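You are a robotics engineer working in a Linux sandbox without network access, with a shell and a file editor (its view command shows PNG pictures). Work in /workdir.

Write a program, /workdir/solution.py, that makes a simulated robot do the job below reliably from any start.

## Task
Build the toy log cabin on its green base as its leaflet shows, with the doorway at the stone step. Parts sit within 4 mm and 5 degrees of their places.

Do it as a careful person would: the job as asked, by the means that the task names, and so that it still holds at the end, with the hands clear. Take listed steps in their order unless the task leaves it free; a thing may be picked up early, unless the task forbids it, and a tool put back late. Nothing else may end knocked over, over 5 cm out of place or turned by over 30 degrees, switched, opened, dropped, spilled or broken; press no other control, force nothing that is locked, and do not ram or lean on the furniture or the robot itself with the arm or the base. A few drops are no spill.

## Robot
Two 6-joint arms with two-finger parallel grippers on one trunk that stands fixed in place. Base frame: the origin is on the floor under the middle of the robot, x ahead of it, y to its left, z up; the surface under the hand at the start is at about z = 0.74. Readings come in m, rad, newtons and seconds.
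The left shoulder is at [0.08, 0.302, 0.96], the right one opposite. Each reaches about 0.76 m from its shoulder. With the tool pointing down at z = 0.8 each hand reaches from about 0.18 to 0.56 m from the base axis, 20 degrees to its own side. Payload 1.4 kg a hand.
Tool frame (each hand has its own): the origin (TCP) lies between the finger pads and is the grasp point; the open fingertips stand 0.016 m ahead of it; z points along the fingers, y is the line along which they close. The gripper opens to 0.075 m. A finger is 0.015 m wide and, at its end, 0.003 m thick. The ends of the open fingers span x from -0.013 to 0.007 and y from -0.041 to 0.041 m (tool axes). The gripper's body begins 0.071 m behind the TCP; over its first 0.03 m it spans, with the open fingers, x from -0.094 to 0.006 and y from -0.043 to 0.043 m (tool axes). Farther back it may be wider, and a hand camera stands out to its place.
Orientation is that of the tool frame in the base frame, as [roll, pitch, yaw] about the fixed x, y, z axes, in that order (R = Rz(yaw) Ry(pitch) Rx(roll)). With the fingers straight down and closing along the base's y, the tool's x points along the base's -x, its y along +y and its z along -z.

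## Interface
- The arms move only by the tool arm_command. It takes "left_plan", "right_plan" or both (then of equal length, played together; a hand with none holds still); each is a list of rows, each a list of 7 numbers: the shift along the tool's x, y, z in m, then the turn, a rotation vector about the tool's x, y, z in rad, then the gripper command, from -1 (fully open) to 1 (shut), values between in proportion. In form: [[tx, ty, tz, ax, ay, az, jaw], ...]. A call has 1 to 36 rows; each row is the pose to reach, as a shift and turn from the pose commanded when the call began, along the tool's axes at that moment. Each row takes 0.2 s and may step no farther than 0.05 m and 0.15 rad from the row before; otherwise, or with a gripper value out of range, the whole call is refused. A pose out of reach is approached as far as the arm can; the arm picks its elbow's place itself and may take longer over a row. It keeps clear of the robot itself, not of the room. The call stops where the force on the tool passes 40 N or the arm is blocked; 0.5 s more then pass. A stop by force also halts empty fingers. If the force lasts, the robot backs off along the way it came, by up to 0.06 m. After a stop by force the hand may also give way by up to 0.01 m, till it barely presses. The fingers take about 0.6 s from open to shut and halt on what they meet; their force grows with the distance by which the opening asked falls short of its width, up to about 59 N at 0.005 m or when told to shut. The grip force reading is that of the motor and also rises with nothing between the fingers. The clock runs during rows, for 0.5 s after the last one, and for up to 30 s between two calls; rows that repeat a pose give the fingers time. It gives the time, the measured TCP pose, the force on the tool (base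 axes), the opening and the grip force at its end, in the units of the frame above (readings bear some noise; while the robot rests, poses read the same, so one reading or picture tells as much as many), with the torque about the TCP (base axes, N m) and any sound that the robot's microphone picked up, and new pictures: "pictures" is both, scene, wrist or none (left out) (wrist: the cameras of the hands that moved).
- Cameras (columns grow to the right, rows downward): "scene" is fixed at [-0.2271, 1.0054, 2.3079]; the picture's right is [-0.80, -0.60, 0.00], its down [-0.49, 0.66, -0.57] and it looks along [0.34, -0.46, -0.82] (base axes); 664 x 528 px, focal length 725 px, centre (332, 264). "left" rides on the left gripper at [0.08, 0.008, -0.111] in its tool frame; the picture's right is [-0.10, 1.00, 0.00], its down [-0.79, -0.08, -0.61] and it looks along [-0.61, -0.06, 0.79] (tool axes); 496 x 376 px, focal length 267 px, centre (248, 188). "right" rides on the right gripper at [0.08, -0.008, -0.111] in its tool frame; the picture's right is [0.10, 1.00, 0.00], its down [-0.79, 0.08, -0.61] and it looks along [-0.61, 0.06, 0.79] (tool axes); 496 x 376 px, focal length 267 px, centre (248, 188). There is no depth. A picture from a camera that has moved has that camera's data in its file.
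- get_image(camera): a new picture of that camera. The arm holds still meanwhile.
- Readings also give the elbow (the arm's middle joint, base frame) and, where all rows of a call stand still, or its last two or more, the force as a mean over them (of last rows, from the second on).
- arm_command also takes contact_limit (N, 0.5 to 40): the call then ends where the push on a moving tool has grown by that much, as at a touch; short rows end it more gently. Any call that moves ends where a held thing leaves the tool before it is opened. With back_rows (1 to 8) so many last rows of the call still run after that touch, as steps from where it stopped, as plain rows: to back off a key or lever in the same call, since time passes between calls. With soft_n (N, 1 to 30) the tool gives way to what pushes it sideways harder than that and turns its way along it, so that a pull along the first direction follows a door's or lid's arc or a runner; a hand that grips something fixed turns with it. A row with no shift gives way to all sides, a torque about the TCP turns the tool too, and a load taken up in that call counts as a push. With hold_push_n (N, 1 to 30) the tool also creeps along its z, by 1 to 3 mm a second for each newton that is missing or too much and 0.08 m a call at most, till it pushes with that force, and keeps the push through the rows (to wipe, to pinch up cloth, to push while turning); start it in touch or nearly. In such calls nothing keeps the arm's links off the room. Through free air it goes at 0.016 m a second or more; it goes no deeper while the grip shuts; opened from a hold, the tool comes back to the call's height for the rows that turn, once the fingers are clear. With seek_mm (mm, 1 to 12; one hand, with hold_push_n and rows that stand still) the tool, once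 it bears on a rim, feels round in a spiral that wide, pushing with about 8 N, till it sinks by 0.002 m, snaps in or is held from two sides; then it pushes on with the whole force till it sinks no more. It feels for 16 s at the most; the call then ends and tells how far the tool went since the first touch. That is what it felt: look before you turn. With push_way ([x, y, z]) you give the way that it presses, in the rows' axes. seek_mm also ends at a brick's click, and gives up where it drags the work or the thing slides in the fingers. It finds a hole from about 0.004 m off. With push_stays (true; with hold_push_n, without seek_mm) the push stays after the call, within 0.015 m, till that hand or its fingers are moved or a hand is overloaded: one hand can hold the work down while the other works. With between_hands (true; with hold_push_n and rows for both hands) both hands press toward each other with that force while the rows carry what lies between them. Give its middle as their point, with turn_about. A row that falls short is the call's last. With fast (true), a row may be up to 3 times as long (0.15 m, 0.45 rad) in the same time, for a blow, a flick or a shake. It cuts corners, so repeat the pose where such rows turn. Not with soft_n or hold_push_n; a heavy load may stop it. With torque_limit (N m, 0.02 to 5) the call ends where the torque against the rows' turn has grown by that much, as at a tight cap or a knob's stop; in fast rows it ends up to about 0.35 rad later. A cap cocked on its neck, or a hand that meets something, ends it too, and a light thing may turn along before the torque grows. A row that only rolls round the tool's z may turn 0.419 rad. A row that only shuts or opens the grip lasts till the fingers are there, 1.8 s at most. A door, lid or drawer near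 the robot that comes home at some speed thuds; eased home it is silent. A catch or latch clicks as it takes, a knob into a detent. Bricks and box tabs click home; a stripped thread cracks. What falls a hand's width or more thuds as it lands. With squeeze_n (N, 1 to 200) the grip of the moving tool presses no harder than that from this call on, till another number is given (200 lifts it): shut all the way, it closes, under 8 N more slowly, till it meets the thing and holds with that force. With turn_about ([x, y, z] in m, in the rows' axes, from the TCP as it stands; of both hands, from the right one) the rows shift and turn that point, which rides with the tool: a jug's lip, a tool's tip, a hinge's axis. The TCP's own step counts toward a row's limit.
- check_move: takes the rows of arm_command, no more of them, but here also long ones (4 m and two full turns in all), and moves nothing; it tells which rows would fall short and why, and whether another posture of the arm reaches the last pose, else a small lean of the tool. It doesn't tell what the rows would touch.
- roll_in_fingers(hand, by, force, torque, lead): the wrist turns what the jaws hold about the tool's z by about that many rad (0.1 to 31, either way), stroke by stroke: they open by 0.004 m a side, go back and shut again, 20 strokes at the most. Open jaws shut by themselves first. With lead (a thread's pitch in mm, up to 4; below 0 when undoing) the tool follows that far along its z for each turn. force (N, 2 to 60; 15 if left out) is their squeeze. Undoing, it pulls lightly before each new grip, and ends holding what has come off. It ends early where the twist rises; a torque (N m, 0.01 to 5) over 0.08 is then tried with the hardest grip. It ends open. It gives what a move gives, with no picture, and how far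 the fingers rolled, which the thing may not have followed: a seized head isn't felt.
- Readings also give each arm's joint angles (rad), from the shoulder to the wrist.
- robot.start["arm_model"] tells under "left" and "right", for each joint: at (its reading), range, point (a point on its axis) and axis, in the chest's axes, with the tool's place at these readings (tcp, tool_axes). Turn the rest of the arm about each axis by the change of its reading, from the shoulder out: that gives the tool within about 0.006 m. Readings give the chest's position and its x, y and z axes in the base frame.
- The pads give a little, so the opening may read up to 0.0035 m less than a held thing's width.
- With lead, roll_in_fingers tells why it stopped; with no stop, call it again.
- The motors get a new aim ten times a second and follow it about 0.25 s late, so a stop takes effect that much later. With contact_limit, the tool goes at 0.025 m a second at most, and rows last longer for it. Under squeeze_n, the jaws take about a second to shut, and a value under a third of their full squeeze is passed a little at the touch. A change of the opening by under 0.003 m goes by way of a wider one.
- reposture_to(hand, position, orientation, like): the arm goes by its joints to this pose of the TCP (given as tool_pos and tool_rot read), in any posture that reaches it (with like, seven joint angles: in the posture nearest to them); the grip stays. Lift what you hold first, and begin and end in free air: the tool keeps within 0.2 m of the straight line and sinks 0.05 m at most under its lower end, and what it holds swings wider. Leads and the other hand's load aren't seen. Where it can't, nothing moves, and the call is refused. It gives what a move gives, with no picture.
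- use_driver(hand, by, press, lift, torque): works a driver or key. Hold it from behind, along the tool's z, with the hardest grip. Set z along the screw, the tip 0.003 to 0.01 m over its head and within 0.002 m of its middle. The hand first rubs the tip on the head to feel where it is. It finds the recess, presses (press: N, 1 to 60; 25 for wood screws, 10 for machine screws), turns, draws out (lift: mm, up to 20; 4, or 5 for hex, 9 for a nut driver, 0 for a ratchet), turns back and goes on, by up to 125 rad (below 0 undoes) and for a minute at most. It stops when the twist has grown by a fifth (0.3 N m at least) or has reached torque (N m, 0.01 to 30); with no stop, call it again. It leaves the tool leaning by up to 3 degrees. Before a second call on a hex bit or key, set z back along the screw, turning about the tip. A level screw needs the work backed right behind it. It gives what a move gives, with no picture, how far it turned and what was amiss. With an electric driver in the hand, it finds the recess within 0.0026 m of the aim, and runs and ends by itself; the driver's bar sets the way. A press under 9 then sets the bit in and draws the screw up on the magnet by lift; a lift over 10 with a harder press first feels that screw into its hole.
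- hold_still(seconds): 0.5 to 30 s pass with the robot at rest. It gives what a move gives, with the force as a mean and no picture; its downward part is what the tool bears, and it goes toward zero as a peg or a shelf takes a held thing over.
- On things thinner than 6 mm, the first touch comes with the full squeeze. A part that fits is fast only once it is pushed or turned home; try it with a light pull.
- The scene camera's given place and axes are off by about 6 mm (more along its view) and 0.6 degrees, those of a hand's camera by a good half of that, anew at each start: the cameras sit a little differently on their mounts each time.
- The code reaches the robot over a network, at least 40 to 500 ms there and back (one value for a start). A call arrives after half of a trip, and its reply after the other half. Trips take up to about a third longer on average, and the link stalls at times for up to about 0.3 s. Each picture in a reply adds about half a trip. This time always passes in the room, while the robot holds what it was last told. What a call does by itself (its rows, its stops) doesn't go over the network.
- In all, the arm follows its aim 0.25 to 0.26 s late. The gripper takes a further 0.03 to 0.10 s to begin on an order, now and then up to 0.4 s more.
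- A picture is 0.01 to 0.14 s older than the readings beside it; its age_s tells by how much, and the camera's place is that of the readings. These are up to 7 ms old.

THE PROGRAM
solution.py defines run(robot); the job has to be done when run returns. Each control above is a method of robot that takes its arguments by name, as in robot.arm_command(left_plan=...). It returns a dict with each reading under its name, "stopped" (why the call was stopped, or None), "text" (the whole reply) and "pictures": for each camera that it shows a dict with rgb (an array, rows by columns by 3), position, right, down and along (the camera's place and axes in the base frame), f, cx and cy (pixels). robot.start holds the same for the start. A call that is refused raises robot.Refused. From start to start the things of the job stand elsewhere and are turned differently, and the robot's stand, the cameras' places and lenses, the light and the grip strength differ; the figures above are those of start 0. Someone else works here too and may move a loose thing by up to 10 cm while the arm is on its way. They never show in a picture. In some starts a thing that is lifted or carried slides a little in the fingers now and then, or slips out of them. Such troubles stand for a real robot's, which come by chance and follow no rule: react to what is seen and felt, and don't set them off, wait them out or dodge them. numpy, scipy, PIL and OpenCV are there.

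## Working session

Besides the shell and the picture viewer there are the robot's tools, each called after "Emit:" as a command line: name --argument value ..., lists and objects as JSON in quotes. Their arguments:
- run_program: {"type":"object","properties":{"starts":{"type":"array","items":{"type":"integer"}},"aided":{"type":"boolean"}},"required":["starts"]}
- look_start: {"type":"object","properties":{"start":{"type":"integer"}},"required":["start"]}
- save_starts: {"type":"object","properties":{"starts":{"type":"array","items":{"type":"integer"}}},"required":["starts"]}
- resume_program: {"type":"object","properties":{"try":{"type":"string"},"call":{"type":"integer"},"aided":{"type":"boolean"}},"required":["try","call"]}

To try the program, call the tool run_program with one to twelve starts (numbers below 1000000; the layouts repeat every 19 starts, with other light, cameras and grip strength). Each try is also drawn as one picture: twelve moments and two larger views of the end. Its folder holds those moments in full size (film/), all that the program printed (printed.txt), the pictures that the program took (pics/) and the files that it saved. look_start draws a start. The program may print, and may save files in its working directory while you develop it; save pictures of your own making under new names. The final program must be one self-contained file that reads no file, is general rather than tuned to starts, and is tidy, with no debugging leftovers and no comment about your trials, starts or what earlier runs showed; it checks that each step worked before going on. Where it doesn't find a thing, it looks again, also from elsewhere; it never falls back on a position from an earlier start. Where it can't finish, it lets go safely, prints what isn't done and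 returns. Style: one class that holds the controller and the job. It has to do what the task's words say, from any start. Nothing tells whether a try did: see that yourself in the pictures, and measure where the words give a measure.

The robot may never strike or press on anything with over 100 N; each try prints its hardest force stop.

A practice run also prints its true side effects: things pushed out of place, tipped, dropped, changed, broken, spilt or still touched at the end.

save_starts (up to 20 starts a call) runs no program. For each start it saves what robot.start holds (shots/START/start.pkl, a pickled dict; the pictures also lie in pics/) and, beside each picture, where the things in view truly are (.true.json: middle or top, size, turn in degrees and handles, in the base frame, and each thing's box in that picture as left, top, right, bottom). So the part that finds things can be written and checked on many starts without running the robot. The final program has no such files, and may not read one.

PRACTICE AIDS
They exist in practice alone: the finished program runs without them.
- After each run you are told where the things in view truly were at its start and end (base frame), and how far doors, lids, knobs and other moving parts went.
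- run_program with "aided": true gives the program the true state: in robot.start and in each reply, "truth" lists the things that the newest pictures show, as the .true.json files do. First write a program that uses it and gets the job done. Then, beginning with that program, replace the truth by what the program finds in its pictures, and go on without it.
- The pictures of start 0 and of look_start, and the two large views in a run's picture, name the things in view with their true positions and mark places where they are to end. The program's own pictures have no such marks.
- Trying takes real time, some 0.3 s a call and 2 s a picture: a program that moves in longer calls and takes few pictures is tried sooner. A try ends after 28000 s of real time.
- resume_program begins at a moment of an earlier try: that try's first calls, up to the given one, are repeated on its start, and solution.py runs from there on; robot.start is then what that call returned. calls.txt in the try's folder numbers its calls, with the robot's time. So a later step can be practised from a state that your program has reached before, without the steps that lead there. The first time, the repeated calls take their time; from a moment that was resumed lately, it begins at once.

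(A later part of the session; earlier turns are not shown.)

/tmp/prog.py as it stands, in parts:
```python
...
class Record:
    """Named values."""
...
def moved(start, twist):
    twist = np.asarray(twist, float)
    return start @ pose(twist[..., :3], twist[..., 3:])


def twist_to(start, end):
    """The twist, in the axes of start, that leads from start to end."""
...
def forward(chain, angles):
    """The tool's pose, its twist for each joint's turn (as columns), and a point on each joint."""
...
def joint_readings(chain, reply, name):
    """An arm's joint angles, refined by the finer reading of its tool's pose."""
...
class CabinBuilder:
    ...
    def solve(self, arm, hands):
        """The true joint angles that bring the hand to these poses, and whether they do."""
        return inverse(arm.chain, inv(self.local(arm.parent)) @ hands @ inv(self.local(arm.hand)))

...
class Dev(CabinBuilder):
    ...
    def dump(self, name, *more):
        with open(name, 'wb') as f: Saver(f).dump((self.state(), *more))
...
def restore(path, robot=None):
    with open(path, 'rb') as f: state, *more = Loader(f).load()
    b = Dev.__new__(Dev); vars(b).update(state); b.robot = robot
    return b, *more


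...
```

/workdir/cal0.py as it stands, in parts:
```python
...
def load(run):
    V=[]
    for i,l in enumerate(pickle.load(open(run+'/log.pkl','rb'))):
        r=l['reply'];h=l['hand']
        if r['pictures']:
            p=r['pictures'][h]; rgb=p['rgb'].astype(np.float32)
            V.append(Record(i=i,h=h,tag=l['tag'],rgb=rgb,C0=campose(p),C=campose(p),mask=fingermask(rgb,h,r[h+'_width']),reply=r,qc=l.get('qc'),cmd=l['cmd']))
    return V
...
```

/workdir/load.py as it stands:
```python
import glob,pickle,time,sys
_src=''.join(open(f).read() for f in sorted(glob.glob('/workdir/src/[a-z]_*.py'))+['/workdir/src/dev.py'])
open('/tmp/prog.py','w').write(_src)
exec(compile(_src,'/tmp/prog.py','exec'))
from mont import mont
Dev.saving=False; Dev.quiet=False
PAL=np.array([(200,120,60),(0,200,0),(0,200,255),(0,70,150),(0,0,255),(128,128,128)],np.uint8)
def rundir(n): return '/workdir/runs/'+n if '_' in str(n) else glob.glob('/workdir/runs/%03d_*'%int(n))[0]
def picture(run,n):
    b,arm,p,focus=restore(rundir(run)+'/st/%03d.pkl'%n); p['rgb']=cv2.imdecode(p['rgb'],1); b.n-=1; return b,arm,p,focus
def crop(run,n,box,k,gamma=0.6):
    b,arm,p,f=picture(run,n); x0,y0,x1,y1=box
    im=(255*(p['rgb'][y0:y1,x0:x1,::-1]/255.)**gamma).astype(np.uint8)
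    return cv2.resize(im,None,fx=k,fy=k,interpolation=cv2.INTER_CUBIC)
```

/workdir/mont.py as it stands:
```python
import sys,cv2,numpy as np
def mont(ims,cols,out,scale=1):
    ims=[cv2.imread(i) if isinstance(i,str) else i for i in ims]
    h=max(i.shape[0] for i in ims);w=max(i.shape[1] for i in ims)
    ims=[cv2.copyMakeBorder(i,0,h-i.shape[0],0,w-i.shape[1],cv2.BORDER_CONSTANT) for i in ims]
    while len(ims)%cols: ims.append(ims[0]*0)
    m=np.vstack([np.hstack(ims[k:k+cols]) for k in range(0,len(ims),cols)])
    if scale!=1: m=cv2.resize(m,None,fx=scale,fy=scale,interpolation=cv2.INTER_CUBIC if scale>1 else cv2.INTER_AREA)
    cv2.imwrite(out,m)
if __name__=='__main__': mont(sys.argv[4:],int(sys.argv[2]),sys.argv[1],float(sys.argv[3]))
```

```bash
cd /workdir && grep -E "lower|seated|plan" runs/012_start3/log.txt | awk '{c=substr($1,2)+0; if (c>=250) print}' | cut -c1-130; echo; grep -E "lower" runs/012_start5/log.txt | cut -c1-100
```

```text
c250 p108 seated short log [0.7 0.  1.5 1.1 0.3 0.2] [1.5] 0.92
c250 p108 plan medium log right 0.3 [0.401, -0.359] (-3, 0, 0, 20, 0) direct
c271 p115 lower True [ 0.5  0.3  1.1 -0.1  0.4  0.2]
c273 p116 seated medium log [ 0.2  0.3  0.9 -0.1 -0.3 -0.7] [0.492, 0.972] 0.89
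c273 p116 plan medium log right 0.0 [0.378, -0.248] (-3, 0, 0, 0, 0) direct
c285 p121 lower True [ 0.4 -0.1  3.6 -2.4  0.7  0. ]
c292 p124 lower False [ 0.2 -0.5  2.7 -3.1  1.2 -0.1]
c318 p129 lower False [-0.5  0.2  3.  -3.3  1.8  0. ]
c327 p132 lower True [-0.2 -0.1  1.7 -2.6  0.3  0. ]
c329 p133 seated medium log [-0.1 -0.8  0.9 -0.  -0.3 -0.6] [0.201, 0.611] 0.97
c329 p133 plan long log left 0.8 [0.347, 0.239] (-12, 0, 0, -20, 0) direct
c358 p140 lower False [ -4.2 -12.9   8.7  -1.8   0.1   0. ]
c384 p145 lower False [ -5.2 -20.5   7.5  -1.    0.3   0.2]
c410 p150 lower False [ -8.1 -23.7   7.3  -0.3   0.7   0.3]
c436 p155 lower False [ -6.2 -12.2   6.1   4.4   1.9  -0.6]
c460 p160 lower True [-2.3  1.9  1.6 13.1  1.5  1.2]
c485 p165 lower True [ -6.3 -24.9   2.5   4.8   1.   -2.3]
c488 p167 seated long log [ -5.5 -19.4   2.9  -0.1   1.   -2.8] [3.139, 1.313] 0.98
c490 p168 plan long log right 2.0 [0.526, -0.024] (-12, 0, 0, 30, 8) direct
c491 p169 plan long log right 2.3 [0.524, 0.016] (-12, 0, 0, 40, 8) direct
c504 p174 lower False [ 0.1 -0.9  4.2 -0.4  0.7 -0. ]
c514 p177 lower False [ 0.4 -0.3  3.9  0.6  1.1 -0.2]
c526 p180 lower False [ 0.6 -0.9  4.1  1.   1.1 -0.3]
c543 p184 lower False [-0.2  0.2  4.2  1.7  1.1  0.1]
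c566 p189 lower False [ 0.4 -0.1  4.5  2.4  1.   0. ]
c575 p193 lower False [ 0.1 -0.9  4.3  2.2  0.9 -0. ]
c578 p195 seated long log [-0.7 -0.3  0.8  0.  -0.6 -0.7] [-0.548, 0.615] 0.18
c578 p195 plan long log left 0.0 [0.571, 0.27] (-12, 0, 0, 10, 0) direct
c596 p200 lower True [ 1.1 -1.3  1.7  0.6  0.6  0.3]
c598 p201 seated long log [ 0.5 -1.1  0.1 -0.1  0.8  0.1] [0.182, -1.35] 0.8
c598 p201 plan gable right 0.4 [0.387, -0.425] (-14, 0, 0, 20, 0) direct
c629 p208 lower False [ 4.8  2.4 10.5  1.  -2.2 -0.4]
c654 p213 lower False [ 5.6  2.7 10.8  1.2 -2.5 -0.2]
c680 p218 lower False [ 3.3  3.2 11.2  2.2 -2.4 -0. ]
c706 p223 lower False [ 4.5  4.1 12.   2.3 -2.3  0.1]
c732 p228 lower False [ 3.3  4.  11.4  1.9 -2.5  0.1]
c758 p233 lower False [ 3.4  3.3 11.5  2.1 -2.4  0.1]
c761 p235 seated gable [ 0.5  3.5  1.8 -0.7 -0.4  0.1] [0.753, 1.286] 0.38
c761 p235 plan gable left 0.1 [0.477, 0.048] (-14, 0, 0, 10, 0) direct
c781 p240 lower False [ 4.1 -0.9 10.6 -1.1 -0.3  0.1]
c807 p245 lower False [ 6.2 -0.1 11.2 -1.9 -0.3  0.3]
c833 p250 lower False [ 6.2  0.1 11.6 -2.  -0.5  0.2]
c859 p255 lower False [ 6.6 -0.3 11.8 -1.3 -1.   0.1]
c885 p260 lower False [ 6.4  1.5 11.7 -0.4 -1.1  0.2]
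c911 p265 lower False [ 5.9  0.5 12.1 -1.4 -0.2  0.2]
c914 p267 seated gable [ 1.5  0.6  1.6  1.   0.1 -1.8] [0.818, 0.698] 0.72
c914 p267 plan gable right 0.3 [0.372, -0.543] (-14, 0, 0, 20, 0) direct
c933 p273 lower True [-0.3  1.7  1.   1.3 -0.4 -0.2]
c935 p274 seated gable [-0.1  0.   0.8 -0.8 -0.1 -0.9] [0.221, 0.413] 0.73
c935 p274 plan ridge beam left inf [0.644, 0.047] (-14, 0, 0, -30, 0) direct

c31 p18 lower True [-0.9 -0.4  1.4  0.   0.4 -0.2]
c45 p24 lower True [ 0.5  1.1  1.4 -0.1 -1.8 -0.1]
c60 p30 lower True [ 0.5  0.4  0.7 -1.  -2.3  0.7]
c76 p36 lower True [-0.9 -0.2  1.7  1.5  0.8 -0.2]
c95 p44 lower True [-0.8 -1.2  1.1 -2.4  0.5 -0.1]
c108 p50 lower True [-1.  -0.6  0.7 -0.9  0.2 -0.2]
c122 p56 lower True [-0.4 -0.6  1.3  0.1  0.7 -0. ]
c148 p64 lower True [ 0.8  0.6  1.7  1.9 -2.   0.2]
c161 p71 lower True [ 1.3  1.3  3.5 -1.1 -0.4  0.1]
c183 p76 lower True [-1.6 -1.7  0.9 -2.   0.2 -0.1]
c205 p85 lower True [-0.2 -0.8  1.1 -1.3  0.2  0.1]
c226 p94 lower True [-0.7 -1.   1.4 -0.3  0.3 -0.1]
c242 p101 lower True [-0.7 -0.7  1.4 -2.   0.3  0.5]
c260 p108 lower True [-0.8 -0.3  1.5 -1.2  0.3  0.4]
c278 p116 lower True [ 1.1  1.   1.   2.4  0.  -0. ]
c313 p124 lower False [-1.3 -1.7 11.1  0.2 -0.9  0.3]
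c339 p129 lower True [ 0.6  0.6  8.2  1.4 -2.3  0.2]
c344 p131 lower True [ 0.7  0.3  0.7  0.8 -0.5 -0.2]
c374 p146 lower True [-1.8  1.3  1.4  0.9  0.  -0.3]
c393 p153 lower False [ 1.2 -6.7  6.8  0.2  0.2 -0.5]
c402 p156 lower False [ 2.  -2.5  5.4  0.4 -1.4  0.4]
c407 p159 lower True [-1.2 -1.8  1.2 -0.4  0.5 -0. ]
c436 p167 lower True [-0.3 -0.5  8.4 -0.4  2.6 -0.8]
c459 p171 lower True [-0.3  0.1  0.7 -0.8  3.2 -1.1]
```

```bash
cd /workdir && awk '{c=substr($1,2)+0; if (c>=329 && c<=352) print}' runs/012_start3/log.txt | cut -c1-190; echo ...;  awk '{c=substr($1,2)+0; if (c>=602 && c<=618) print}' runs/012_start3/log.txt | cut -c1-190; python3 -c "
from mont import mont
mont(['runs/012_start3/st/%03d.jpg'%n for n in (136,140,174,195,204,208)],2,'v/a.png',0.8)"
```

```text
c329 p132 drive 6 [-1 -1 -1  1  0 -1] [-1.7 -8.6  4.3 -2.8  0.  -2.1] 
c329 p133 fit han:0.74 bas:0.53 med:0.74 sho:0.86 roo:0.93 med:1.0 med:0.84 sho:0.98 lon:0.95 lon:0.94 sho:0.37 med:0.97 sho:0.82
c329 p133 seen right 1.2s [ 0.4  1.   0.7 -0.1  0.1 -0.1]
c329 p133 seated medium log [-0.1 -0.8  0.9 -0.  -0.3 -0.6] [0.201, 0.611] 0.97
c329 p133 plan long log left 0.8 [0.347, 0.239] (-12, 0, 0, -20, 0) direct
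c329 p133 travel 3 124
c330 p133 drive 14 [-1 -1  1  1  1 -1] [ 11.5 -11.3  -1.5   8.6   5.9  15.6] 
c330 p133 travel 1 84
c331 p133 drive 16 [ 1  1  1 -1 -1  1] [ -6.5  16.9  -9.6  -3.2   0.9 -10.4] 
c331 p134 fit han:0.69 lon:0.94 lon:0.95 chi:0.39/0.06
c331 p134 seen left 0.8s [-1.3  0.1 -0.4  0.1 -0.2 -0.1]
c331 p134 miss [ 3.2  1.6 -0.2  0.1  0.3 -0.1] [ 0.5  0.4 -0.   0.   0.1 -0. ]
c331 p134 miss [-6.9  1.6 27.9  0.1  0.3 -0.1] [-2.7  0.8 18.6  0.   0.1 -0.1]
c332 p134 drive 6 [ 0  1  0 -1 -1 -1] [-0.   1.6 -0.  -1.1  3.3 -4.1] 
c332 p134 miss [ 1.  -0.1 -0.5  1.  -0.7 -0.4] [ 0.4 -0.  -0.3  0.5 -0.3 -0.2]
c332 p134 miss [ 1.  -0.1 -0.5  1.  -0.7 -0.4] [ 0.4 -0.  -0.3  0.5 -0.3 -0.2]
c333 p134 gripped 19.7 of 21.0
c334 p134 drive 6 [ 0 -1 -1  1  0  0] [-0.   8.9  0.9 -7.1 -0.   0. ] 
c334 p135 fit han:0.58 lon:1.0 lon:0.98 chi:0.38/0.05
c334 p135 seen left 0.6s [ 0.4 -0.7 -0.5  0.2  0.1  0.2] held [-0.4  0.  -0.6  0.2 -0.5 -0.5]
c334 p135 travel 3 124
c335 p135 drive 14 [ 1  1  1 -1  1  1] [  4.4  -8.1  29.6 -15.6  -1.9   0.2] 
c335 p136 fit han:0.41 bas:0.86 med:0.57 sho:0.68 roo:0.99 med:1.0 med:0.86 sho:0.96 lon:1.0 lon:1.0 lon:0.91 sho:0.72/0.06 med:0.95 sho:0.98 rid:0.99
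c335 p136 seen left 1.1s [1.4 0.1 0.2 0.1 0.1 0.1] held [-0.4  0.2 -0.6  0.3 -0.7 -0.5]
c335 p136 miss [ 2.8 -6.3 -5.6 -1.   0.3  0.2] [  3.3 -10.8  -2.8  -0.5   0.6   0.4]
c335 p136 miss [ 2.8 -6.3 -5.6 -1.   0.3  0.2] [  3.3 -10.8  -2.8  -0.5   0.6   0.4]
c336 p136 drive 2 [-1  1  0 -1  0 -1] [ 3.  -4.7 -0.   0.5 -0.   7.5] 
c336 p136 miss [ 2.   0.7 -3.6  0.3 -0.2 -0.1] [ 2.4 -0.1 -1.8 -0.  -0.1 -0.1]
c337 p136 drive 2 [ 0  0  0  1  1 -1] [ 0.  -0.   0.  -7.9 -9.3  2.3] 
c337 p136 miss [ 2.1  1.5 -4.1  0.6 -0.2  0.1] [ 2.5  0.8 -2.   0.1 -0.   0.2]
c338 p136 drive 2 [0 0 1 0 1 0] [-0.  -0.  -5.3 -0.  -2.2  0. ] 
c338 p136 miss [ 1.   1.8 -3.2  0.7  0.2  0. ] [ 1.   1.6 -1.6  0.1  0.4  0. ]
c339 p136 drive 2 [0 0 1 0 0 0] [-0.  -0.  -7.2  0.   0.  -0. ] 
c339 p136 miss [ 0.6  1.8 -3.1  0.7  0.3 -0. ] [ 0.5  1.5 -1.5  0.1  0.6 -0. ]
c340 p136 drive 2 [0 0 1 0 0 0] [ 0.   0.  -8.4  0.   0.   0. ] 
c340 p136 miss [ 0.6  1.6 -2.8  0.7  0.4 -0. ] [ 0.5  1.4 -1.4  0.1  0.6 -0. ]
c341 p136 drive 2 [0 0 1 0 0 0] [ 0.  -0.   1.5 -0.  -0.   0. ] 
c342 p136 drive 1 [0 0 0 0 0 0] [-0.  0. -0.  0. -0. -0.] 
c342 p137 fit han:0.42 bas:0.74 med:0.51 sho:0.62 roo:1.0 med:1.0 med:0.96 sho:0.96/0.05 lon:1.0 lon:1.0 lon:0.91 sho:0.41/0.05 med:0.92 sho:0.99 rid:0.97
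c342 p137 seen left 1.0s [-1.  -0.1  0.3  0.  -0.1 -0.1] held [-0.5  0.  -0.5  0.2 -0.9 -0.6]
c342 p137 miss [-0.5  1.6 -1.8  0.6  0.6 -0. ] [-0.9  1.7 -0.9  0.1  0.9 -0.1]
c342 p137 miss [-0.5  1.6 -1.8  0.6  0.6 -0. ] [-0.9  1.7 -0.9  0.1  0.9 -0.1]
c343 p137 drive 2 [ 0  0  0  0 -1 -1] [ 0.   0.  -0.   0.   5.7 -1.2] 
c343 p137 miss [ 1.1  5.  -6.   1.5  0.2  0.3] [ 0.8  5.1 -3.   0.3  0.6  0.6]
c344 p137 drive 2 [ 0  0  1  0 -1  1] [  0.   -0.  -13.   -0.    2.5  -2.5] 
c344 p137 miss [ 1.4  4.5 -6.   1.3  0.1  0. ] [ 1.2  4.4 -3.   0.2  0.4  0.1]
c345 p137 drive 2 [0 0 1 0 0 0] [-0.  -0.   9.5 -0.  -0.   0. ] 
c345 p137 miss [-0.8 -1.3  0.2  0.   0.5 -0.1] [-1.1 -1.8  0.1  0.   0.6 -0.1]
c346 p137 drive 2 [ 0  0  0 -1 -1  0] [-0.   0.  -0.  -0.7 -3.4 -0. ] 
c346 p137 miss [ 1.   1.9 -1.6  0.7 -0.1 -0. ] [ 1.2  2.1 -0.8  0.2  0.  -0.1]
c347 p137 drive 2 [0 0 0 1 0 0] [ 0.  0. -0.  5.  0. -0.] 
c347 p137 miss [ 0.3  0.6 -2.4  0.3  0.1 -0. ] [ 0.2  0.1 -1.2  0.   0.3 -0.1]
c348 p137 drive 1 [0 0 0 0 0 0] [ 0. -0.  0.  0. -0.  0.] 
c348 p138 fit han:0.41 bas:0.69 med:0.47 sho:0.58 roo:0.99 med:1.0 med:0.96 sho:0.91/0.05 lon:1.0 lon:1.0 lon:0.95 sho:0.81/0.07 med:0.94 sho:0.97 rid:0.98
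c348 p138 seen left 1.1s [-0.2  0.2 -0.  -0.   0.  -0. ] held [-0.4  0.  -0.4  0.1 -1.  -0.7]
c348 p138 miss [ 0.4 -0.2 -3.   0.1  0.2  0. ] [ 0.1 -1.3 -1.5 -0.1  0.4  0. ]
c348 p138 miss [ 0.4 -0.2 -3.   0.1  0.2  0. ] [ 0.1 -1.3 -1.5 -0.1  0.4  0. ]
c349 p138 drive 2 [0 0 0 0 1 0] [-0.  -0.   0.  -0.  -1.2  0. ] 
c349 p138 miss [-0.3  0.4 -2.8  0.3  0.4 -0.1] [-0.8 -0.4 -1.4 -0.   0.6 -0.2]
c350 p138 drive 1 [ 0  0  0  0  0 -1] [ 0.   0.  -0.   0.  -0.  -0.9] 
c350 p138 miss [-0.1  0.  -2.9  0.3  0.4  0.1] [-0.6 -0.9 -1.4 -0.   0.6  0.3]
c351 p138 drive 2 [0 0 0 0 0 1] [ 0. -0.  0. -0.  0.  8.] 
c351 p138 miss [ 0.1  0.6 -3.3  0.1  0.4 -0.5] [-0.2 -0.2 -1.6 -0.1  0.6 -1.2]
c352 p138 drive 2 [ 0  1  0  0  0 -1] [-0.   7.2 -0.   0.   0.   0.7] 
c352 p138 miss [ 0.1  1.2  0.1  0.1  0.5 -0.1] [ 0.1  1.7  0.   0.   0.6 -0.2]
...
c602 p202 gripped 17.6 of 18.0
c603 p202 drive 6 [ 1 -1 -1  1  1  1] [ 1.7  5.1 -3.  -3.2  5.3  6.1] 
c603 p203 fit han:0.7 bas:0.29/0.11 roo:0.89 gab:0.79 gab:0.85
c603 p203 seen right 0.5s [ 0.2 -0.   0.1 -0.1 -0.1  0.2] held [-0.  -1.6  0.  -0.2 -0.1 -0. ]
c603 p203 travel 3 24
c604 p203 drive 20 [ 1  1  1 -1  1  1] [ 5.9 10.4 -8.5  3.4 -0.7 -0.9] 
c604 p204 fit han:0.49 bas:0.63 med:1.0 sho:0.66 med:0.94 med:1.0 sho:0.14 lon:0.92 lon:0.94 lon:0.61 lon:0.17 sho:0.62 med:0.57 gab:0.57 sho:0.96 roo:0.74 rid:0.64
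c604 p204 refit gable 0.7 [-0.1  0.1  0.1  0.3  0.1  0.1]
c604 p204 refit gable 0.27 [17.2  1.1  2.8 -1.  -0.4  1.2]
c604 p204 refit gable 0.11 [-1.4 -0.2  0.6 -0.2 -0.1 -0. ]
c604 p204 refit gable 0.74 [ 0.   0.1 -0.   0.2 -0.   0. ]
c604 p204 refit gable 0.49 [ 0.2  0.3  2.2  0.6 -1.3  0.1]
c604 p204 seen right 6.8s [ 2.2  1.3 -0.8  0.1 -0.2 -0.4] held [-5.   0.1 -0.   0.2 -0.   0. ]
c604 p204 miss [ 5.6 -2.1 -7.4  0.6 -0.1 -1.4] [ 9.8 -1.  -3.7  0.8 -0.7 -2.7]
c604 p204 miss [ 5.6 -2.1 -7.4  0.6 -0.1 -1.4] [ 9.8 -1.  -3.7  0.8 -0.7 -2.7]
c605 p204 drive 2 [ 0  1  0 -1  1  1] [-0.  -5.   0.  -7.1 -3.8 -6.6] 
c605 p204 miss [-1.2 -2.  -2.5  0.8  1.3 -0.3] [-1.1 -2.5 -1.2  0.7  1.1 -0.7]
c606 p204 drive 2 [0 0 1 0 0 1] [-0.  -0.  -5.4 -0.   0.   2.9] 
c606 p204 miss [-1.6 -2.  -2.3  0.7  1.4  0.1] [-1.7 -2.6 -1.2  0.6  1.2  0.2]
c607 p204 drive 2 [0 0 0 1 0 0] [ -0.   -0.    0.  -11.5   0.   -0. ] 
c607 p204 miss [-1.7 -1.9 -2.4  0.7  1.4  0. ] [-1.9 -2.3 -1.2  0.6  1.2  0.1]
c608 p204 drive 2 [0 0 1 0 0 0] [ 0.  -0.   6.3 -0.   0.   0. ] 
c608 p204 miss [-1.9 -2.1 -0.1  0.6  1.5  0. ] [-2.7 -3.4 -0.1  0.4  1.5  0.1]
c609 p204 drive 2 [0 0 0 1 0 0] [ -0.   -0.    0.  -12.9   0.   -0. ] 
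c609 p204 miss [-1.9 -2.  -0.6  0.6  1.5  0. ] [-2.6 -3.2 -0.3  0.4  1.5  0.1]
c610 p204 drive 2 [0 0 0 1 0 0] [  0.   -0.    0.  -12.3  -0.    0. ] 
c611 p204 drive 1 [0 0 0 0 0 0] [ 0.  0. -0. -0.  0.  0.] 
c611 p205 fit han:0.41 bas:0.24 med:1.0 sho:0.91 med:0.93 med:0.93 sho:0.35 lon:0.67 lon:0.88 lon:0.52 lon:0.14/0.12 sho:0.31 med:0.47 gab:0.24 sho:0.45 roo:0.41 rid:0.89
c611 p205 refit gable 0.75 [ 0.8  0.3  0.2  0.2 -1.5  0. ]
c611 p205 refit gable 0.44 [14.5  0.8  1.9 -0.3  2.3  0.6]
c611 p205 refit gable 0.62 [ 0.5  0.3  0.4  0.5 -1.3  0. ]
c611 p205 refit gable 0.28 [ 1.4  0.5 -0.2  0.2 -1.3  0.2]
c611 p205 refit gable 0.33 [ 1.6 -0.1  3.9  0.5 -3.7 -0.3]
c611 p205 seen right 9.9s [-0.1  0.4 -0.6  0.1 -0.3 -0. ] held [ 0.8  0.3  0.2  0.2 -1.5  0. ]
c611 p205 miss [-3.1 -2.4 -1.2  0.5  3.6  0. ] [-4.1 -3.5 -0.6  0.4  3.5  0.1]
c611 p205 miss [-3.1 -2.4 -1.2  0.5  3.6  0. ] [-4.1 -3.5 -0.6  0.4  3.5  0.1]
c612 p205 drive 2 [-1  0  0  1 -1 -1] [  5.8  -0.    0.  -15.3  18.    3.5] 
c612 p205 miss [-3.  -2.2 -2.  -1.1  1.7 -0. ] [-3.7 -3.  -1.  -0.6  1.6 -0. ]
c613 p205 drive 2 [ 0  0  0  1 -1  0] [ -0.   -0.   -0.  -12.3  -2.5  -0. ] 
c613 p205 miss [-2.  -2.7 -2.3 -1.3  1.4 -0.2] [-2.2 -3.8 -1.1 -0.7  1.2 -0.4]
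c614 p205 drive 2 [0 0 0 1 0 0] [ -0.   -0.   -0.  -12.5   0.   -0. ] 
c614 p205 miss [-2.7 -2.  -2.5 -1.2  1.5 -0.1] [-3.3 -2.4 -1.2 -0.7  1.3 -0.2]
c615 p205 drive 2 [ 0  0  0  1 -1  1] [ -0.   -0.   -0.  -10.5   1.   -4.1] 
c615 p205 miss [-2.2 -2.1 -2.7 -1.3  1.3 -0.1] [-2.4 -2.6 -1.3 -0.7  1.1 -0.3]
c616 p205 drive 2 [0 0 0 1 0 1] [-0.  -0.  -0.  -9.3  0.  -1.1] 
c616 p205 miss [-2.5 -1.7 -2.8 -1.2  1.4  0.1] [-2.9 -1.8 -1.4 -0.6  1.2  0.2]
c617 p205 drive 2 [ 0  0  0  1 -1  0] [-0.  -0.   0.  -9.  -0.3 -0. ] 
c618 p205 drive 1 [0 0 0 0 0 0] [ 0.  0. -0. -0.  0.  0.] 
c618 p206 fit han:0.35 bas:0.47 med:1.0 sho:0.67 med:0.93 med:1.0 sho:0.71 lon:0.96/0.04 lon:0.89 lon:0.63 lon:0.17/0.08 sho:0.64 med:0.49 gab:0.75 sho:0.81 roo:0.6 rid:0.68
c618 p206 seen right 1.9s [-0.2 -0.7  0.4  0.1  0.1  0. ] held [ 0.8  0.2  0.3  0.  -1.6  0. ]
c618 p206 miss [-2.7 -0.9 -2.7 -1.   1.4  0.2] [-3.2 -0.6 -1.4 -0.5  1.2  0.5]
c618 p206 miss [-2.7 -0.9 -2.7 -1.   1.4  0.2] [-3.2 -0.6 -1.4 -0.5  1.2  0.5]
```

View /workdir/v/a.png

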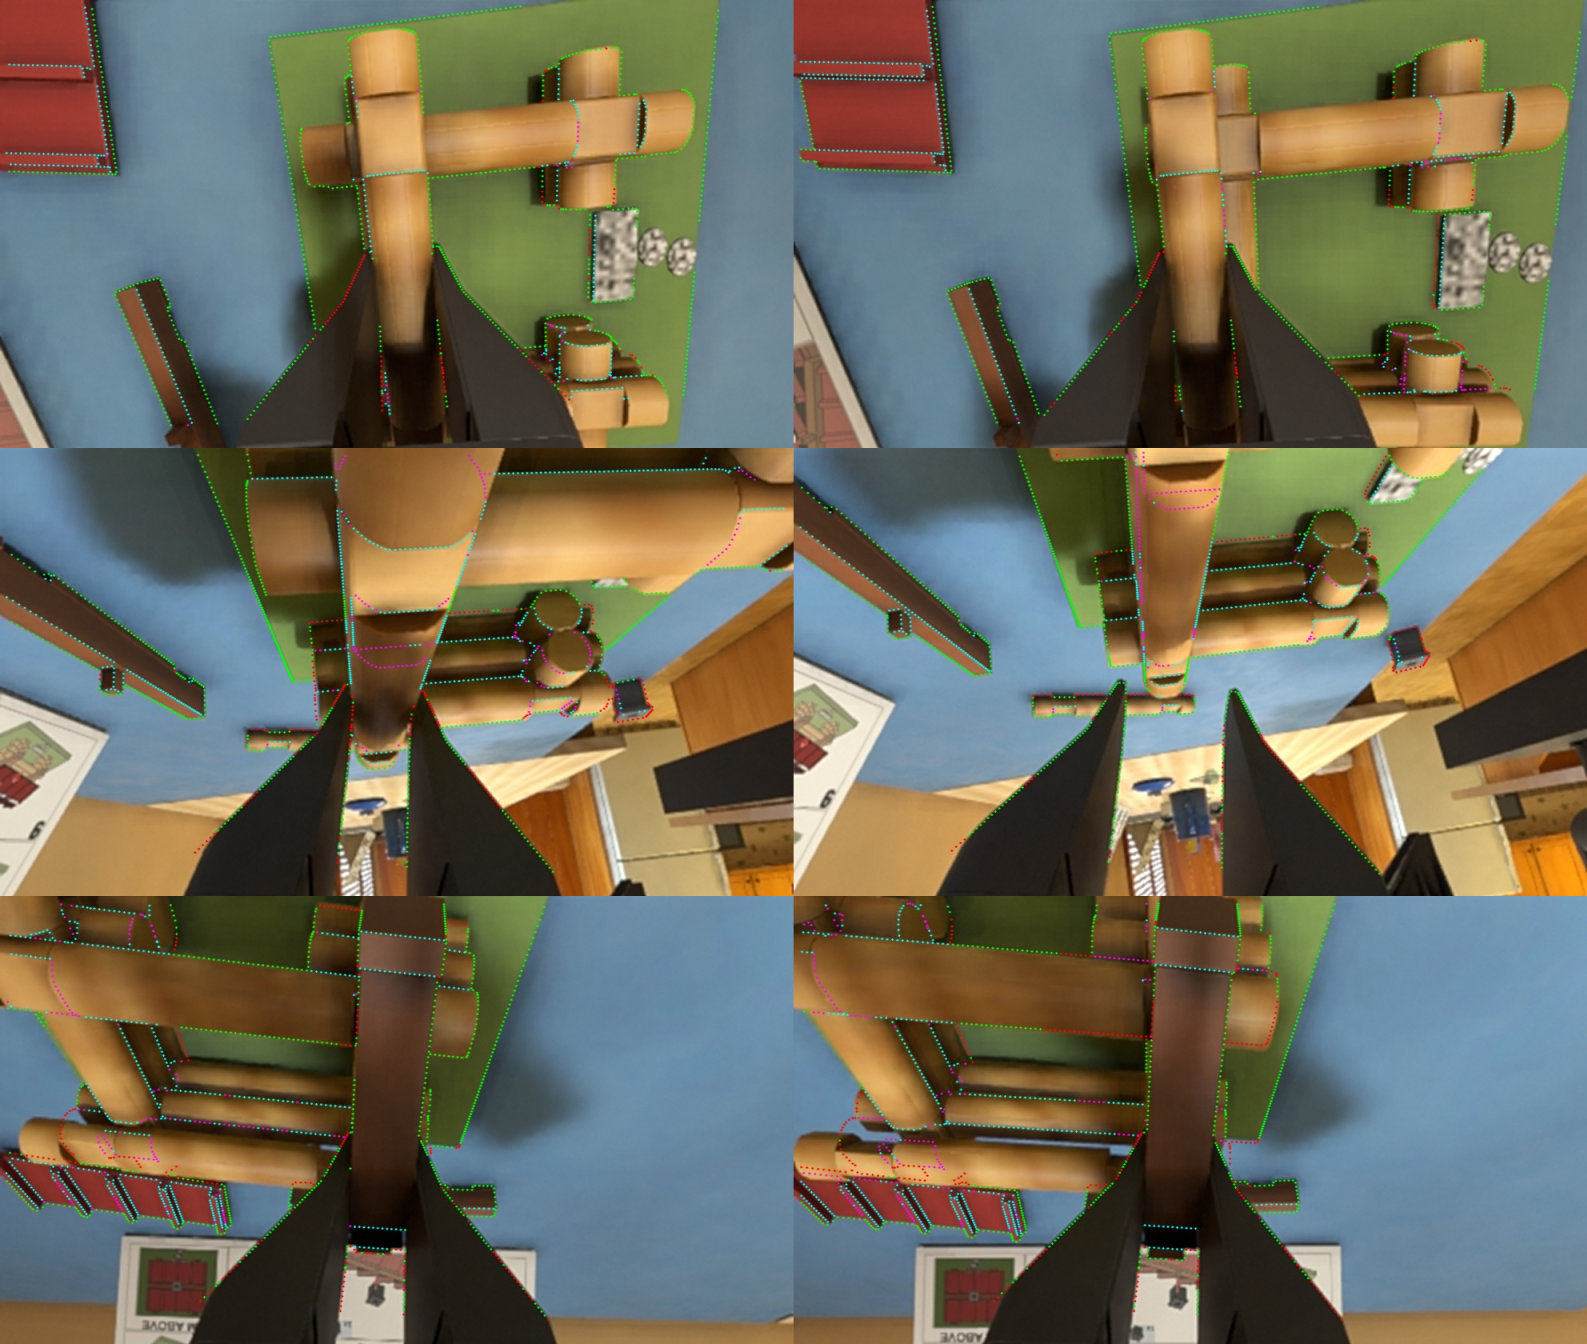

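```bash
cd /workdir && awk '{c=substr($1,2)+0; if (c>=352 && c<=385) print}' runs/012_start3/log.txt | grep -vE " fit " | uniq | cut -c1-150; python3 - <<'EOF'
import pickle,numpy as np
np.set_printoptions(precision=3,suppress=True,linewidth=200)
c=pickle.load(open('/workdir/runs/012_start3/calls.pkl','rb'))
for n,name,kw,r in c[350:362]:
    print(n,name,len(kw.get('left_plan',[])),np.array(r['left_joint angles']),np.array(r['left_tool_pos']),r['left_contact_force'],r['stopped'])
print(c[356][3]['text'])
EOF
```

```text
c352 p138 drive 2 [ 0  1  0  0  0 -1] [-0.   7.2 -0.   0.   0.   0.7] 
c352 p138 miss [ 0.1  1.2  0.1  0.1  0.5 -0.1] [ 0.1  1.7  0.   0.   0.6 -0.2]
c353 p138 drive 2 [ 0  0  0  1 -1  0] [-0.   0.  -0.   5.1  1.8 -0. ] 
c353 p138 miss [-0.2 -0.1  0.8 -0.4  0.5 -0. ] [-0.2  0.1  0.4 -0.1  0.6 -0.1]
c354 p138 drive 1 [0 0 0 0 0 0] [-0.  0. -0.  0.  0.  0.] 
c354 p139 seen left 0.9s [0.4 0.1 0.  0.  0.1 0.1] held [-0.4 -0.  -0.3  0.1 -1.1 -0.7]
c354 p139 miss [ 0.9  3.5 -3.1  0.5  0.3  0. ] [ 0.9  4.  -1.6  0.   0.6  0. ]
c355 p139 drive 4 [0 1 0 0 0 0] [ 0.  -2.1 -0.   0.  -0.  -0. ] 
c356 p139 drive 2 [0 1 0 0 0 0] [ 0.  -3.7 -0.   0.   0.  -0. ] 
c357 p139 drive 2 [0 1 0 0 0 0] [-0.  -6.1 -0.   0.   0.   0. ] 
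c358 p139 drive 1 [0 0 0 0 0 0] [-0.  0. -0.  0. -0.  0.] 
c358 p140 seen left 0.9s [-0.7  1.   1.  -0.2 -0.  -0. ] held [-0.4 -0.  -0.3  0.  -1.2 -0.7]
c358 p140 lower False [ -4.2 -12.9   8.7  -1.8   0.1   0. ]
c359 p140 drive 4 [ 0 -1 -1  1  0  0] [  0.    5.3 -43.   19.2  -0.    0. ] 
c359 p141 seen left 0.9s [-0.1 -0.7  0.2  0.1  0.1  0. ] held [-0.4 -0.  -0.3  0.  -1.2 -0.7]
c359 p141 miss [  6.   18.3 -10.7   2.6  -0.4  -0.1] [ 7.1 21.9 -5.4  0.5  0.  -0.2]
c360 p141 drive 5 [ 0  0  1  1 -1  0] [ -0.   -0.  -25.   -0.4  -0.5  -0. ] 
c360 p141 miss [ 2.3  6.1 -8.7 -0.3  0.4 -0.1] [ 2.2  5.2 -4.3 -0.4  0.9 -0.1]
c361 p141 drive 4 [0 0 1 0 0 0] [  0.  -0. -26.   0.   0.  -0.] 
c361 p141 miss [ 2.   5.9 -8.5 -0.4  0.5 -0.1] [ 1.8  5.1 -4.2 -0.4  1.  -0.2]
c362 p141 drive 4 [0 0 1 0 0 0] [ -0.   -0.  -24.3   0.   -0.    0. ] 
c362 p141 miss [ 1.9  5.6 -8.2 -0.5  0.5 -0.1] [ 1.6  4.8 -4.1 -0.4  1.  -0.2]
c363 p141 drive 2 [0 0 1 0 0 0] [ -0.   -0.  -23.9  -0.    0.   -0. ] 
c363 p141 miss [ 1.7  5.6 -8.1 -0.5  0.5 -0.1] [ 1.3  4.9 -4.  -0.4  1.  -0.2]
c364 p141 drive 2 [0 0 1 0 0 0] [  0.   -0.  -20.3  -0.    0.    0. ] 
c364 p141 miss [ 1.6  5.1 -7.5 -0.6  0.6 -0.1] [ 1.3  4.3 -3.8 -0.4  1.  -0.2]
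c365 p141 drive 2 [0 0 1 0 0 0] [ -0.    0.  -12.8   0.   -0.   -0. ] 
c366 p141 drive 1 [0 0 0 0 0 0] [ 0.  0. -0.  0. -0.  0.] 
c366 p142 seen left 0.9s [-0.2  0.5  0.  -0.1  0.   0. ] held [-0.4 -0.1 -0.2 -0.1 -1.3 -0.7]
c366 p142 miss [ 1.8  5.9 -8.5 -0.4  0.5 -0. ] [ 1.5  5.1 -4.3 -0.4  1.  -0.1]
c367 p142 drive 4 [0 0 1 0 0 0] [ -0.   -0.  -19.2  -0.    0.   -0. ] 
c367 p142 miss [ 1.6  6.1 -8.7 -0.3  0.5 -0. ] [ 1.1  5.2 -4.3 -0.4  1.  -0.1]
c368 p142 drive 4 [ 0  0  1 -1 -1  0] [-0.  -0.  -8.2 -4.1 -0.4  0. ] 
c368 p142 miss [ 1.2  3.3 -4.4 -0.9  0.4 -0.1] [ 1.1  2.9 -2.2 -0.5  0.7 -0.2]
c369 p142 drive 2 [0 0 1 0 0 0] [  0.   -0.  -13.3  -0.    0.   -0. ] 
c369 p142 miss [ 1.1  3.2 -4.3 -0.9  0.5 -0. ] [ 1.   2.9 -2.2 -0.4  0.8 -0.1]
c370 p142 drive 2 [0 0 1 0 0 0] [  0.   -0.  -13.6  -0.    0.   -0. ] 
c370 p142 miss [ 1.1  3.1 -4.2 -0.9  0.5 -0. ] [ 1.   2.8 -2.1 -0.4  0.8 -0.1]
c371 p142 drive 2 [0 0 1 0 0 0] [ -0.    0.  -13.3  -0.    0.    0. ] 
c371 p142 miss [ 0.9  3.2 -4.1 -0.9  0.5 -0.1] [ 0.8  2.9 -2.  -0.4  0.8 -0.2]
c372 p142 drive 2 [0 0 1 0 0 0] [ -0.    0.  -20.1   0.   -0.   -0. ] 
c373 p142 drive 1 [0 0 0 0 0 0] [-0.  0. -0.  0.  0. -0.] 
c373 p143 seen left 0.9s [-0.   0.2  0.3 -0.1  0.  -0. ] held [-0.4 -0.1 -0.2 -0.1 -1.3 -0.8]
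c373 p143 miss [ 2.6  7.9 -9.1  0.   0.2 -0.1] [ 2.5  7.6 -4.5 -0.3  0.6 -0.1]
c374 p143 drive 4 [ 0  0  1  0 -1  0] [  0.   -0.  -11.1  -0.    1.9   0. ] 
c374 p143 miss [ 1.6  4.7 -6.1 -0.6  0.3 -0.1] [ 1.5  4.2 -3.  -0.4  0.7 -0.2]
c375 p143 drive 2 [ 0  0  1  0  0 -1] [  0.    0.  -22.1   0.    0.   -4.2] 
c375 p143 miss [ 1.5  4.4 -5.8 -0.5  0.4  0.3] [ 1.4  3.9 -2.9 -0.4  0.7  0.6]
c376 p143 drive 2 [0 0 1 0 0 1] [ -0.   -0.  -18.6  -0.   -0.   -5.6] 
c376 p143 miss [ 1.4  4.6 -5.9 -0.5  0.4  0.2] [ 1.2  4.2 -3.  -0.4  0.7  0.4]
c377 p143 drive 2 [ 0  0  1  0 -1  1] [  0.   -0.  -18.4  -0.    2.1  -1.6] 
c377 p143 miss [ 1.4  4.5 -6.  -0.6  0.4 -0. ] [ 1.2  4.  -3.  -0.4  0.7 -0. ]
c378 p143 drive 2 [0 0 1 0 0 0] [ -0.    0.  -18.9  -0.    0.   -0. ] 
c378 p143 miss [ 1.4  4.4 -5.8 -0.6  0.4  0. ] [ 1.2  3.9 -2.9 -0.4  0.7  0. ]
c379 p143 drive 2 [0 0 1 0 0 0] [  0.    0.  -18.7  -0.    0.   -0. ] 
c380 p143 drive 1 [0 0 0 0 0 0] [-0.  0. -0.  0. -0. -0.] 
c380 p144 seen left 0.9s [-0.1  0.1 -0.1 -0.   0.1  0. ] held [-0.4 -0.1 -0.1 -0.2 -1.4 -0.8]
c380 p144 miss [  4.1  13.3 -15.3   1.1  -0.3   0. ] [ 3.8 12.9 -7.7 -0.1  0.3  0.1]
c381 p144 drive 5 [0 1 0 0 0 0] [ 0. -3. -0.  0.  0.  0.] 
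c382 p144 drive 2 [0 1 0 0 0 0] [-0.   9.2 -0.   0.   0.  -0. ] 
c383 p144 drive 4 [0 1 0 0 0 0] [-0.  -0.1 -0.   0.  -0.   0. ] 
c384 p144 drive 1 [0 0 0 0 0 0] [-0.  0. -0.  0. -0. -0.] 
c384 p145 seen left 0.9s [-0.1  0.3  0.1 -0.1  0.1  0. ] held [-0.4 -0.1 -0.1 -0.2 -1.3 -0.7]
c384 p145 lower False [ -5.2 -20.5   7.5  -1.    0.3   0.2]
c385 p145 drive 4 [ 0  0 -1  1  0  0] [ -0.    0.  -48.    5.3   0.    0. ] 
c385 p146 seen left 0.9s [-0.  -0.1  0.2  0.   0.1  0. ] held [-0.4 -0.  -0.  -0.2 -1.4 -0.7]
c385 p146 miss [ 7.4 27.5 -8.4  2.4 -0.8 -0.1] [ 9.4 36.  -4.2  0.5 -0.7 -0.2]
351 arm_command 2 [0.461 1.108 0.    0.846 1.094 1.197 2.016] [ 0.504 -0.029  0.83 ] [-5.3, 2.0, -0.9] None
352 arm_command 2 [0.459 1.122 0.    0.833 1.098 1.197 2.005] [ 0.505 -0.029  0.827] [-16.1, 7.0, 0.0] None
353 arm_command 2 [0.459 1.126 0.    0.827 1.108 1.196 2.005] [ 0.504 -0.029  0.826] [-9.4, 4.3, -1.9] None
354 arm_command 1 [0.459 1.127 0.    0.81  1.11  1.197 2.005] [ 0.507 -0.03   0.83 ] [-11.0, 4.5, -1.5] None
355 arm_command 4 [0.459 1.147 0.    0.798 1.112 1.197 2.005] [ 0.508 -0.03   0.823] [-12.4, 5.1, 1.4] None
356 arm_command 2 [0.459 1.157 0.    0.78  1.114 1.197 2.005] [ 0.51  -0.031  0.823] [-14.8, 6.2, 1.7] None
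357 arm_command 2 [0.459 1.168 0.    0.761 1.115 1.197 2.005] [ 0.512 -0.033  0.823] [-12.9, 5.5, 2.6] None
358 arm_command 1 [0.457 1.169 0.    0.738 1.119 1.196 2.005] [ 0.517 -0.034  0.828] [-12.0, 4.7, -1.7] None
359 arm_command 4 [0.459 1.173 0.    0.691 1.143 1.196 2.005] [ 0.521 -0.037  0.84 ] [-4.0, 1.8, -4.8] None
360 arm_command 5 [0.457 1.169 0.    0.702 1.19  1.19  2.005] [ 0.51  -0.032  0.837] [3.2, -1.9, 1.6] None
361 arm_command 4 [0.457 1.169 0.    0.702 1.19  1.192 2.005] [ 0.51  -0.032  0.836] [4.1, -1.3, 1.5] None
362 arm_command 4 [0.457 1.169 0.    0.703 1.19  1.192 2.004] [ 0.51  -0.032  0.836] [4.1, -2.3, 2.1] None
clock: 883.2
left_tool_pos: [0.5125, -0.0325, 0.8231]
left_tool_rot: [3.074, -0.38, -1.601]
left_contact_force: [-12.9, 5.5, 2.6]
left_moment: [0.13, -0.01, 0.04]
left_width: 0.0197
left_grasp_force: 26.6
left_joint angles: [0.459, 1.168, 0.0, 0.761, 1.115, 1.197, 2.005]
left_elbow: [0.2955, 0.1818, 1.0631]
right_tool_pos: [0.2384, -0.3685, 0.9578]
right_tool_rot: [-3.105, -0.021, 3.072]
right_contact_force: [2.8, 0.9, -0.1]
right_moment: [0.03, -0.09, -0.04]
right_width: 0.0339
right_grasp_force: 0.0
right_joint angles: [-0.283, -0.133, 0.0, 2.04, 1.244, 1.611, -0.215]
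right_elbow: [0.0452, -0.2978, 1.2215]
left joints allow a turn about the tool's z of: [0.349, 0.0]
chest position: [0.0, -0.0, 0.96]
chest axes: [[1.0, 0.0, 0.0], [0.0, 1.0, 0.0], [0.0, 0.0, 1.0]]
```

```bash
cd /workdir && cat > ref0.py <<'EOF'
from load import *
from scipy.optimize import least_squares
np.set_printoptions(precision=2,suppress=True,linewidth=200)
def gather(R,name):
    calls=pickle.load(open(rundir(R)+'/calls.pkl','rb')); b=restore(rundir(R)+'/end.pkl')[0]
    arm=b.arms[name=='right']; ch=arm.chain; T=np.eye(4); out=[]
    for n,fn,kw,r in calls:
        if fn!='arm_command' or name+'_plan' not in kw: continue
        rows=np.array(kw[name+'_plan']); Ts=moved(T,rows[:,:6]); T=Ts[-1]
        q=joint_readings(ch,r,name); tool,J,_=forward(ch,q)
        w=np.r_[tool[:3,:3].T@r[name+'_contact_force'],tool[:3,:3].T@r[name+'_moment']]
        out.append(Record(n=n,T=T,Ts=Ts,q=q,tool=tool,J=J,tau=J.T@w,r=r,rows=len(rows),stopped=r['stopped']))
    return ch,out
def ik_near(ch,T,q):
    q=q.copy()
    for _ in range(5):
        tool,J,_=forward(ch,q); q=q+np.linalg.solve(J,twist_to(tool,T)[...,None])[...,0]
    return q
if __name__=='__main__':
  for R in sys.argv[1:]:
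    for name in ('left','right'):
        ch,o=gather(R,name)
        Q=np.array([x.q for x in o]); TT=np.array([x.T for x in o]); TAU=np.array([x.tau for x in o])
        T0=o[0].tool@inv(o[0].T)
        def res(p): return (TAU/p[6:]+(ik_near(ch,moved(T0,p[:6])@TT,Q)-Q))*1000
        s=least_squares(lambda p:res(p).ravel(),np.r_[np.zeros(6),50,50,50,10,10,10],loss='soft_l1',f_scale=5,x_scale=np.r_[[1e-3]*6,[1]*6])
        r=res(s.x); print(R,name,len(o),'kp',s.x[6:],'mean',r.mean(0),'sd',r.std(0), 'start keys' if 0 else '')
        for k in range(0,len(o),40): print('   ',o[k].n,r[k:k+40].mean(0),r[k:k+40].std(0))
        pickle.dump(moved(T0,s.x[:6]),open('/tmp/T0_%s_%s.pkl'%(R,name),'wb'))
  print([k for k in o[0].r]); print([x.r['text'] for x in o if 'mean' in x.r['text']][0][:600])
EOF
python3 ref0.py 012_start5 012_start3
```

```text
012_start5 left 292 kp [2.93e+02 1.40e+02 2.17e+02 1.87e+08 5.97e+01 3.09e+01] mean [ 0.16  2.23 -0.41 -2.34  0.08  1.86] sd [ 3.04 17.06  7.79 13.02  9.08 10.26] 
    1 [ 1.06  4.8   3.61 -5.3   1.73  0.58] [ 3.26 19.32  6.68 13.61 10.65 11.37]
    51 [ 0.5   1.83  3.01 -2.6  -1.74  0.96] [ 3.26 18.46 10.77 14.22  7.92  9.67]
    109 [ 1.28 -0.61  1.98 -6.01  0.36  0.32] [ 2.44 16.59  7.72 15.49  7.16 11.12]
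    149 [ 0.81  1.03  0.54 -1.43 -1.44 -0.25] [ 3.13 16.89  7.12 13.25  9.9   7.18]
    242 [-0.5  -1.21 -1.99 -2.79  1.05  1.18] [ 3.01 15.7   6.24 12.18 10.36  9.34]
    315 [-0.66  0.88 -2.5  -4.45  0.29  1.24] [ 3.58 16.6   5.03 12.1   9.92  9.46]
    411 [-1.06  7.23 -5.89  3.43 -0.02  7.1 ] [ 1.5  14.41  4.26  6.56  7.22 10.76]
    451 [-0.94  7.79 -5.88  6.97  1.07  8.05] [ 1.65 13.74  5.68  5.76  5.55  9.83]
012_start5 right 171 kp [     386.96      160.22      237.98 92970034.59       35.33       57.54] mean [ 0.15  3.1  -2.63 -0.41  0.18 -0.14] sd [ 2.96 18.18 11.03 17.8  10.18 10.42] 
    2 [-0.35  5.45  2.36 -2.19  1.96  0.62] [ 3.17 19.61 12.36 17.21  9.74 12.47]
    165 [-0.44 -1.36 -3.19  0.34  0.55  0.49] [ 1.64 16.25 11.5  15.49  7.14  9.11]
    208 [ 0.55  0.12 -1.87  0.11 -0.17 -1.6 ] [ 3.51 15.84  7.88 16.3  11.17 10.91]
    361 [ 0.35  7.46 -5.6  -2.47 -2.78 -0.49] [ 2.57 19.54 10.16 21.22 10.59  9.21]
    401 [  1.92   5.7  -10.65   8.87   4.46   1.33] [ 3.82 16.66  7.88 15.99 12.46  8.01]
012_start3 left 514 kp [50. 50. 50. 10. 10. 10.] mean [ -0.78  35.93 -67.43  23.19 -34.94  17.03] sd [  15.62  805.43 1955.03 1275.79   24.02   28.74] 
    1 [  4.13  38.97 -46.12  56.42 -24.92  10.97] [ 14.3   34.58  69.8  162.93  25.87  24.08]
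    59 [  3.89  45.31 -73.98  76.71 -31.6    7.78] [ 14.32  27.16  36.44 123.66  22.16  22.86]
    147 [  0.57  58.22 -97.58  86.01 -27.68   5.66] [ 20.87  25.29  32.62 156.54  25.88  30.96]
    187 [  5.87  56.96 -74.61 111.28 -28.79  -0.81] [ 16.8   31.22  39.02 140.44  26.71  24.56]
    231 [ -1.31  43.16 -70.85  51.69 -23.05   9.59] [ 16.07  26.89  37.05 117.67  23.3   23.02]
    350 [   6.11   87.19 -137.22  144.28  -39.24   -4.52] [ 20.23  50.61  74.11 180.38  16.89  32.53]
    390 [  3.59  41.88 -69.86  79.97 -37.72  -1.7 ] [ 13.67 415.32 848.48 432.    21.9   23.44]
    430 [  -3.67 -438.24  810.94 -421.05  -28.55   31.03] [  18.06 2533.79 5143.1  2600.02   30.5    30.76]
    470 [  -0.27  -68.58  483.92 -395.27  -29.55   35.86] [  15.28 1125.02 4444.2  3596.46   29.9    25.54]
    763 [  -7.53  138.8  -350.35  146.09  -48.05   29.65] [  6.49  76.55 129.03 236.04  13.48  18.69]
    803 [  -8.27  126.9  -379.94   72.86  -46.12   35.  ] [  8.06  91.64 134.24 275.31  13.35  19.97]
    843 [  -9.23  103.82 -341.24   38.6   -46.28   36.52] [  7.06  46.58  51.71 190.7   15.28  14.44]
    883 [  -4.63  267.38 -611.3   294.58  -43.99   27.91] [  9.83 414.43 806.66 538.36  15.71  18.92]
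012_start3 right 424 kp [1484.03 1666.93  317.62 1047.81   87.47  171.68] mean [ 0.16  4.73  0.94  2.13 -2.29  1.07] sd [ 2.88 22.04  9.33 16.8  11.27  8.51] 
    2 [ 0.53 -3.58  2.8  -5.28  3.14  1.3 ] [ 5.15 21.9  11.1  15.94 12.62 11.  ]
    105 [ 0.98  1.16  0.27 -1.9   3.97  2.45] [ 5.07 18.95  8.76 13.05  9.05  9.83]
    262 [ 0.79  2.75  3.53 -4.56  2.15  1.85] [ 1.63 21.5  10.13 11.83  5.48  7.68]
    302 [ 0.28  1.39  1.09 -4.29  1.3   2.11] [ 2.87 21.51  7.83 14.05  7.88 10.38]
    501 [ 0.82  8.46 -2.74  1.51 -2.8   0.11] [ 0.67 22.04  5.94  8.73  6.54  9.54]
    541 [ 0.34  6.9  -4.44  1.45 -2.17 -0.13] [ 1.34 23.15  7.22 12.13  8.43  8.12]
    601 [-0.77  3.72  1.66 11.09 -6.01  1.22] [ 2.02 18.21  7.7  18.27 13.13  8.76]
    641 [ -0.74   9.84   7.56   5.74 -12.1   -0.28] [ 0.43 24.42  9.04 15.69 12.38  5.06]
    681 [-0.76  7.48  0.68 14.86 -5.37  1.08] [ 0.55 20.78  9.45 18.97 12.66  4.79]
    721 [-0.79 10.73  0.31  8.99 -6.63  0.66] [ 0.65 24.48  8.52 17.16 10.23  5.47]
    761 [ 1.67  2.08 -1.35 -8.42  0.36  1.65] [ 4.31 18.88 10.66 20.26 10.41 10.27]
['stopped', 'text', 'clock', 'left_tool_pos', 'left_tool_rot', 'left_contact_force', 'left_moment', 'left_width', 'left_grasp_force', 'left_joint angles', 'left_elbow', 'right_tool_pos', 'right_tool_rot', 'right_contact_force', 'right_moment', 'right_width', 'right_grasp_force', 'right_joint angles', 'right_elbow', "right joints allow a turn about the tool's z of", 'chest position', 'chest axes']
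clock: 34.7
left_tool_pos: [0.2524, 0.3487, 0.9622]
left_tool_rot: [-3.117, -0.048, -2.946]
left_contact_force: [6.5, 0.1, 1.5]
left_mean force: [6.36, -0.13, 2.05]
left_moment: [0.16, -0.03, 0.07]
left_width: 0.0747
left_grasp_force: 0.1
left_joint angles: [-0.253, -0.066, 0.0, 1.969, 1.286, 1.548, -0.058]
left_elbow: [0.0636, 0.3002, 1.2203]
right_tool_pos: [0.4621, -0.049, 0.9071]
right_tool_rot: [3.138, 0.098, -1.723]
right_contact_force: [-15.0, -9.4, -4.8]
right_mean force: [-13.64, -8.85, -4.45]
right_moment: [-0.01, -0.14, -0.05]
right_width: 0.0747
right_grasp_force: 0.0
right_joint a
```

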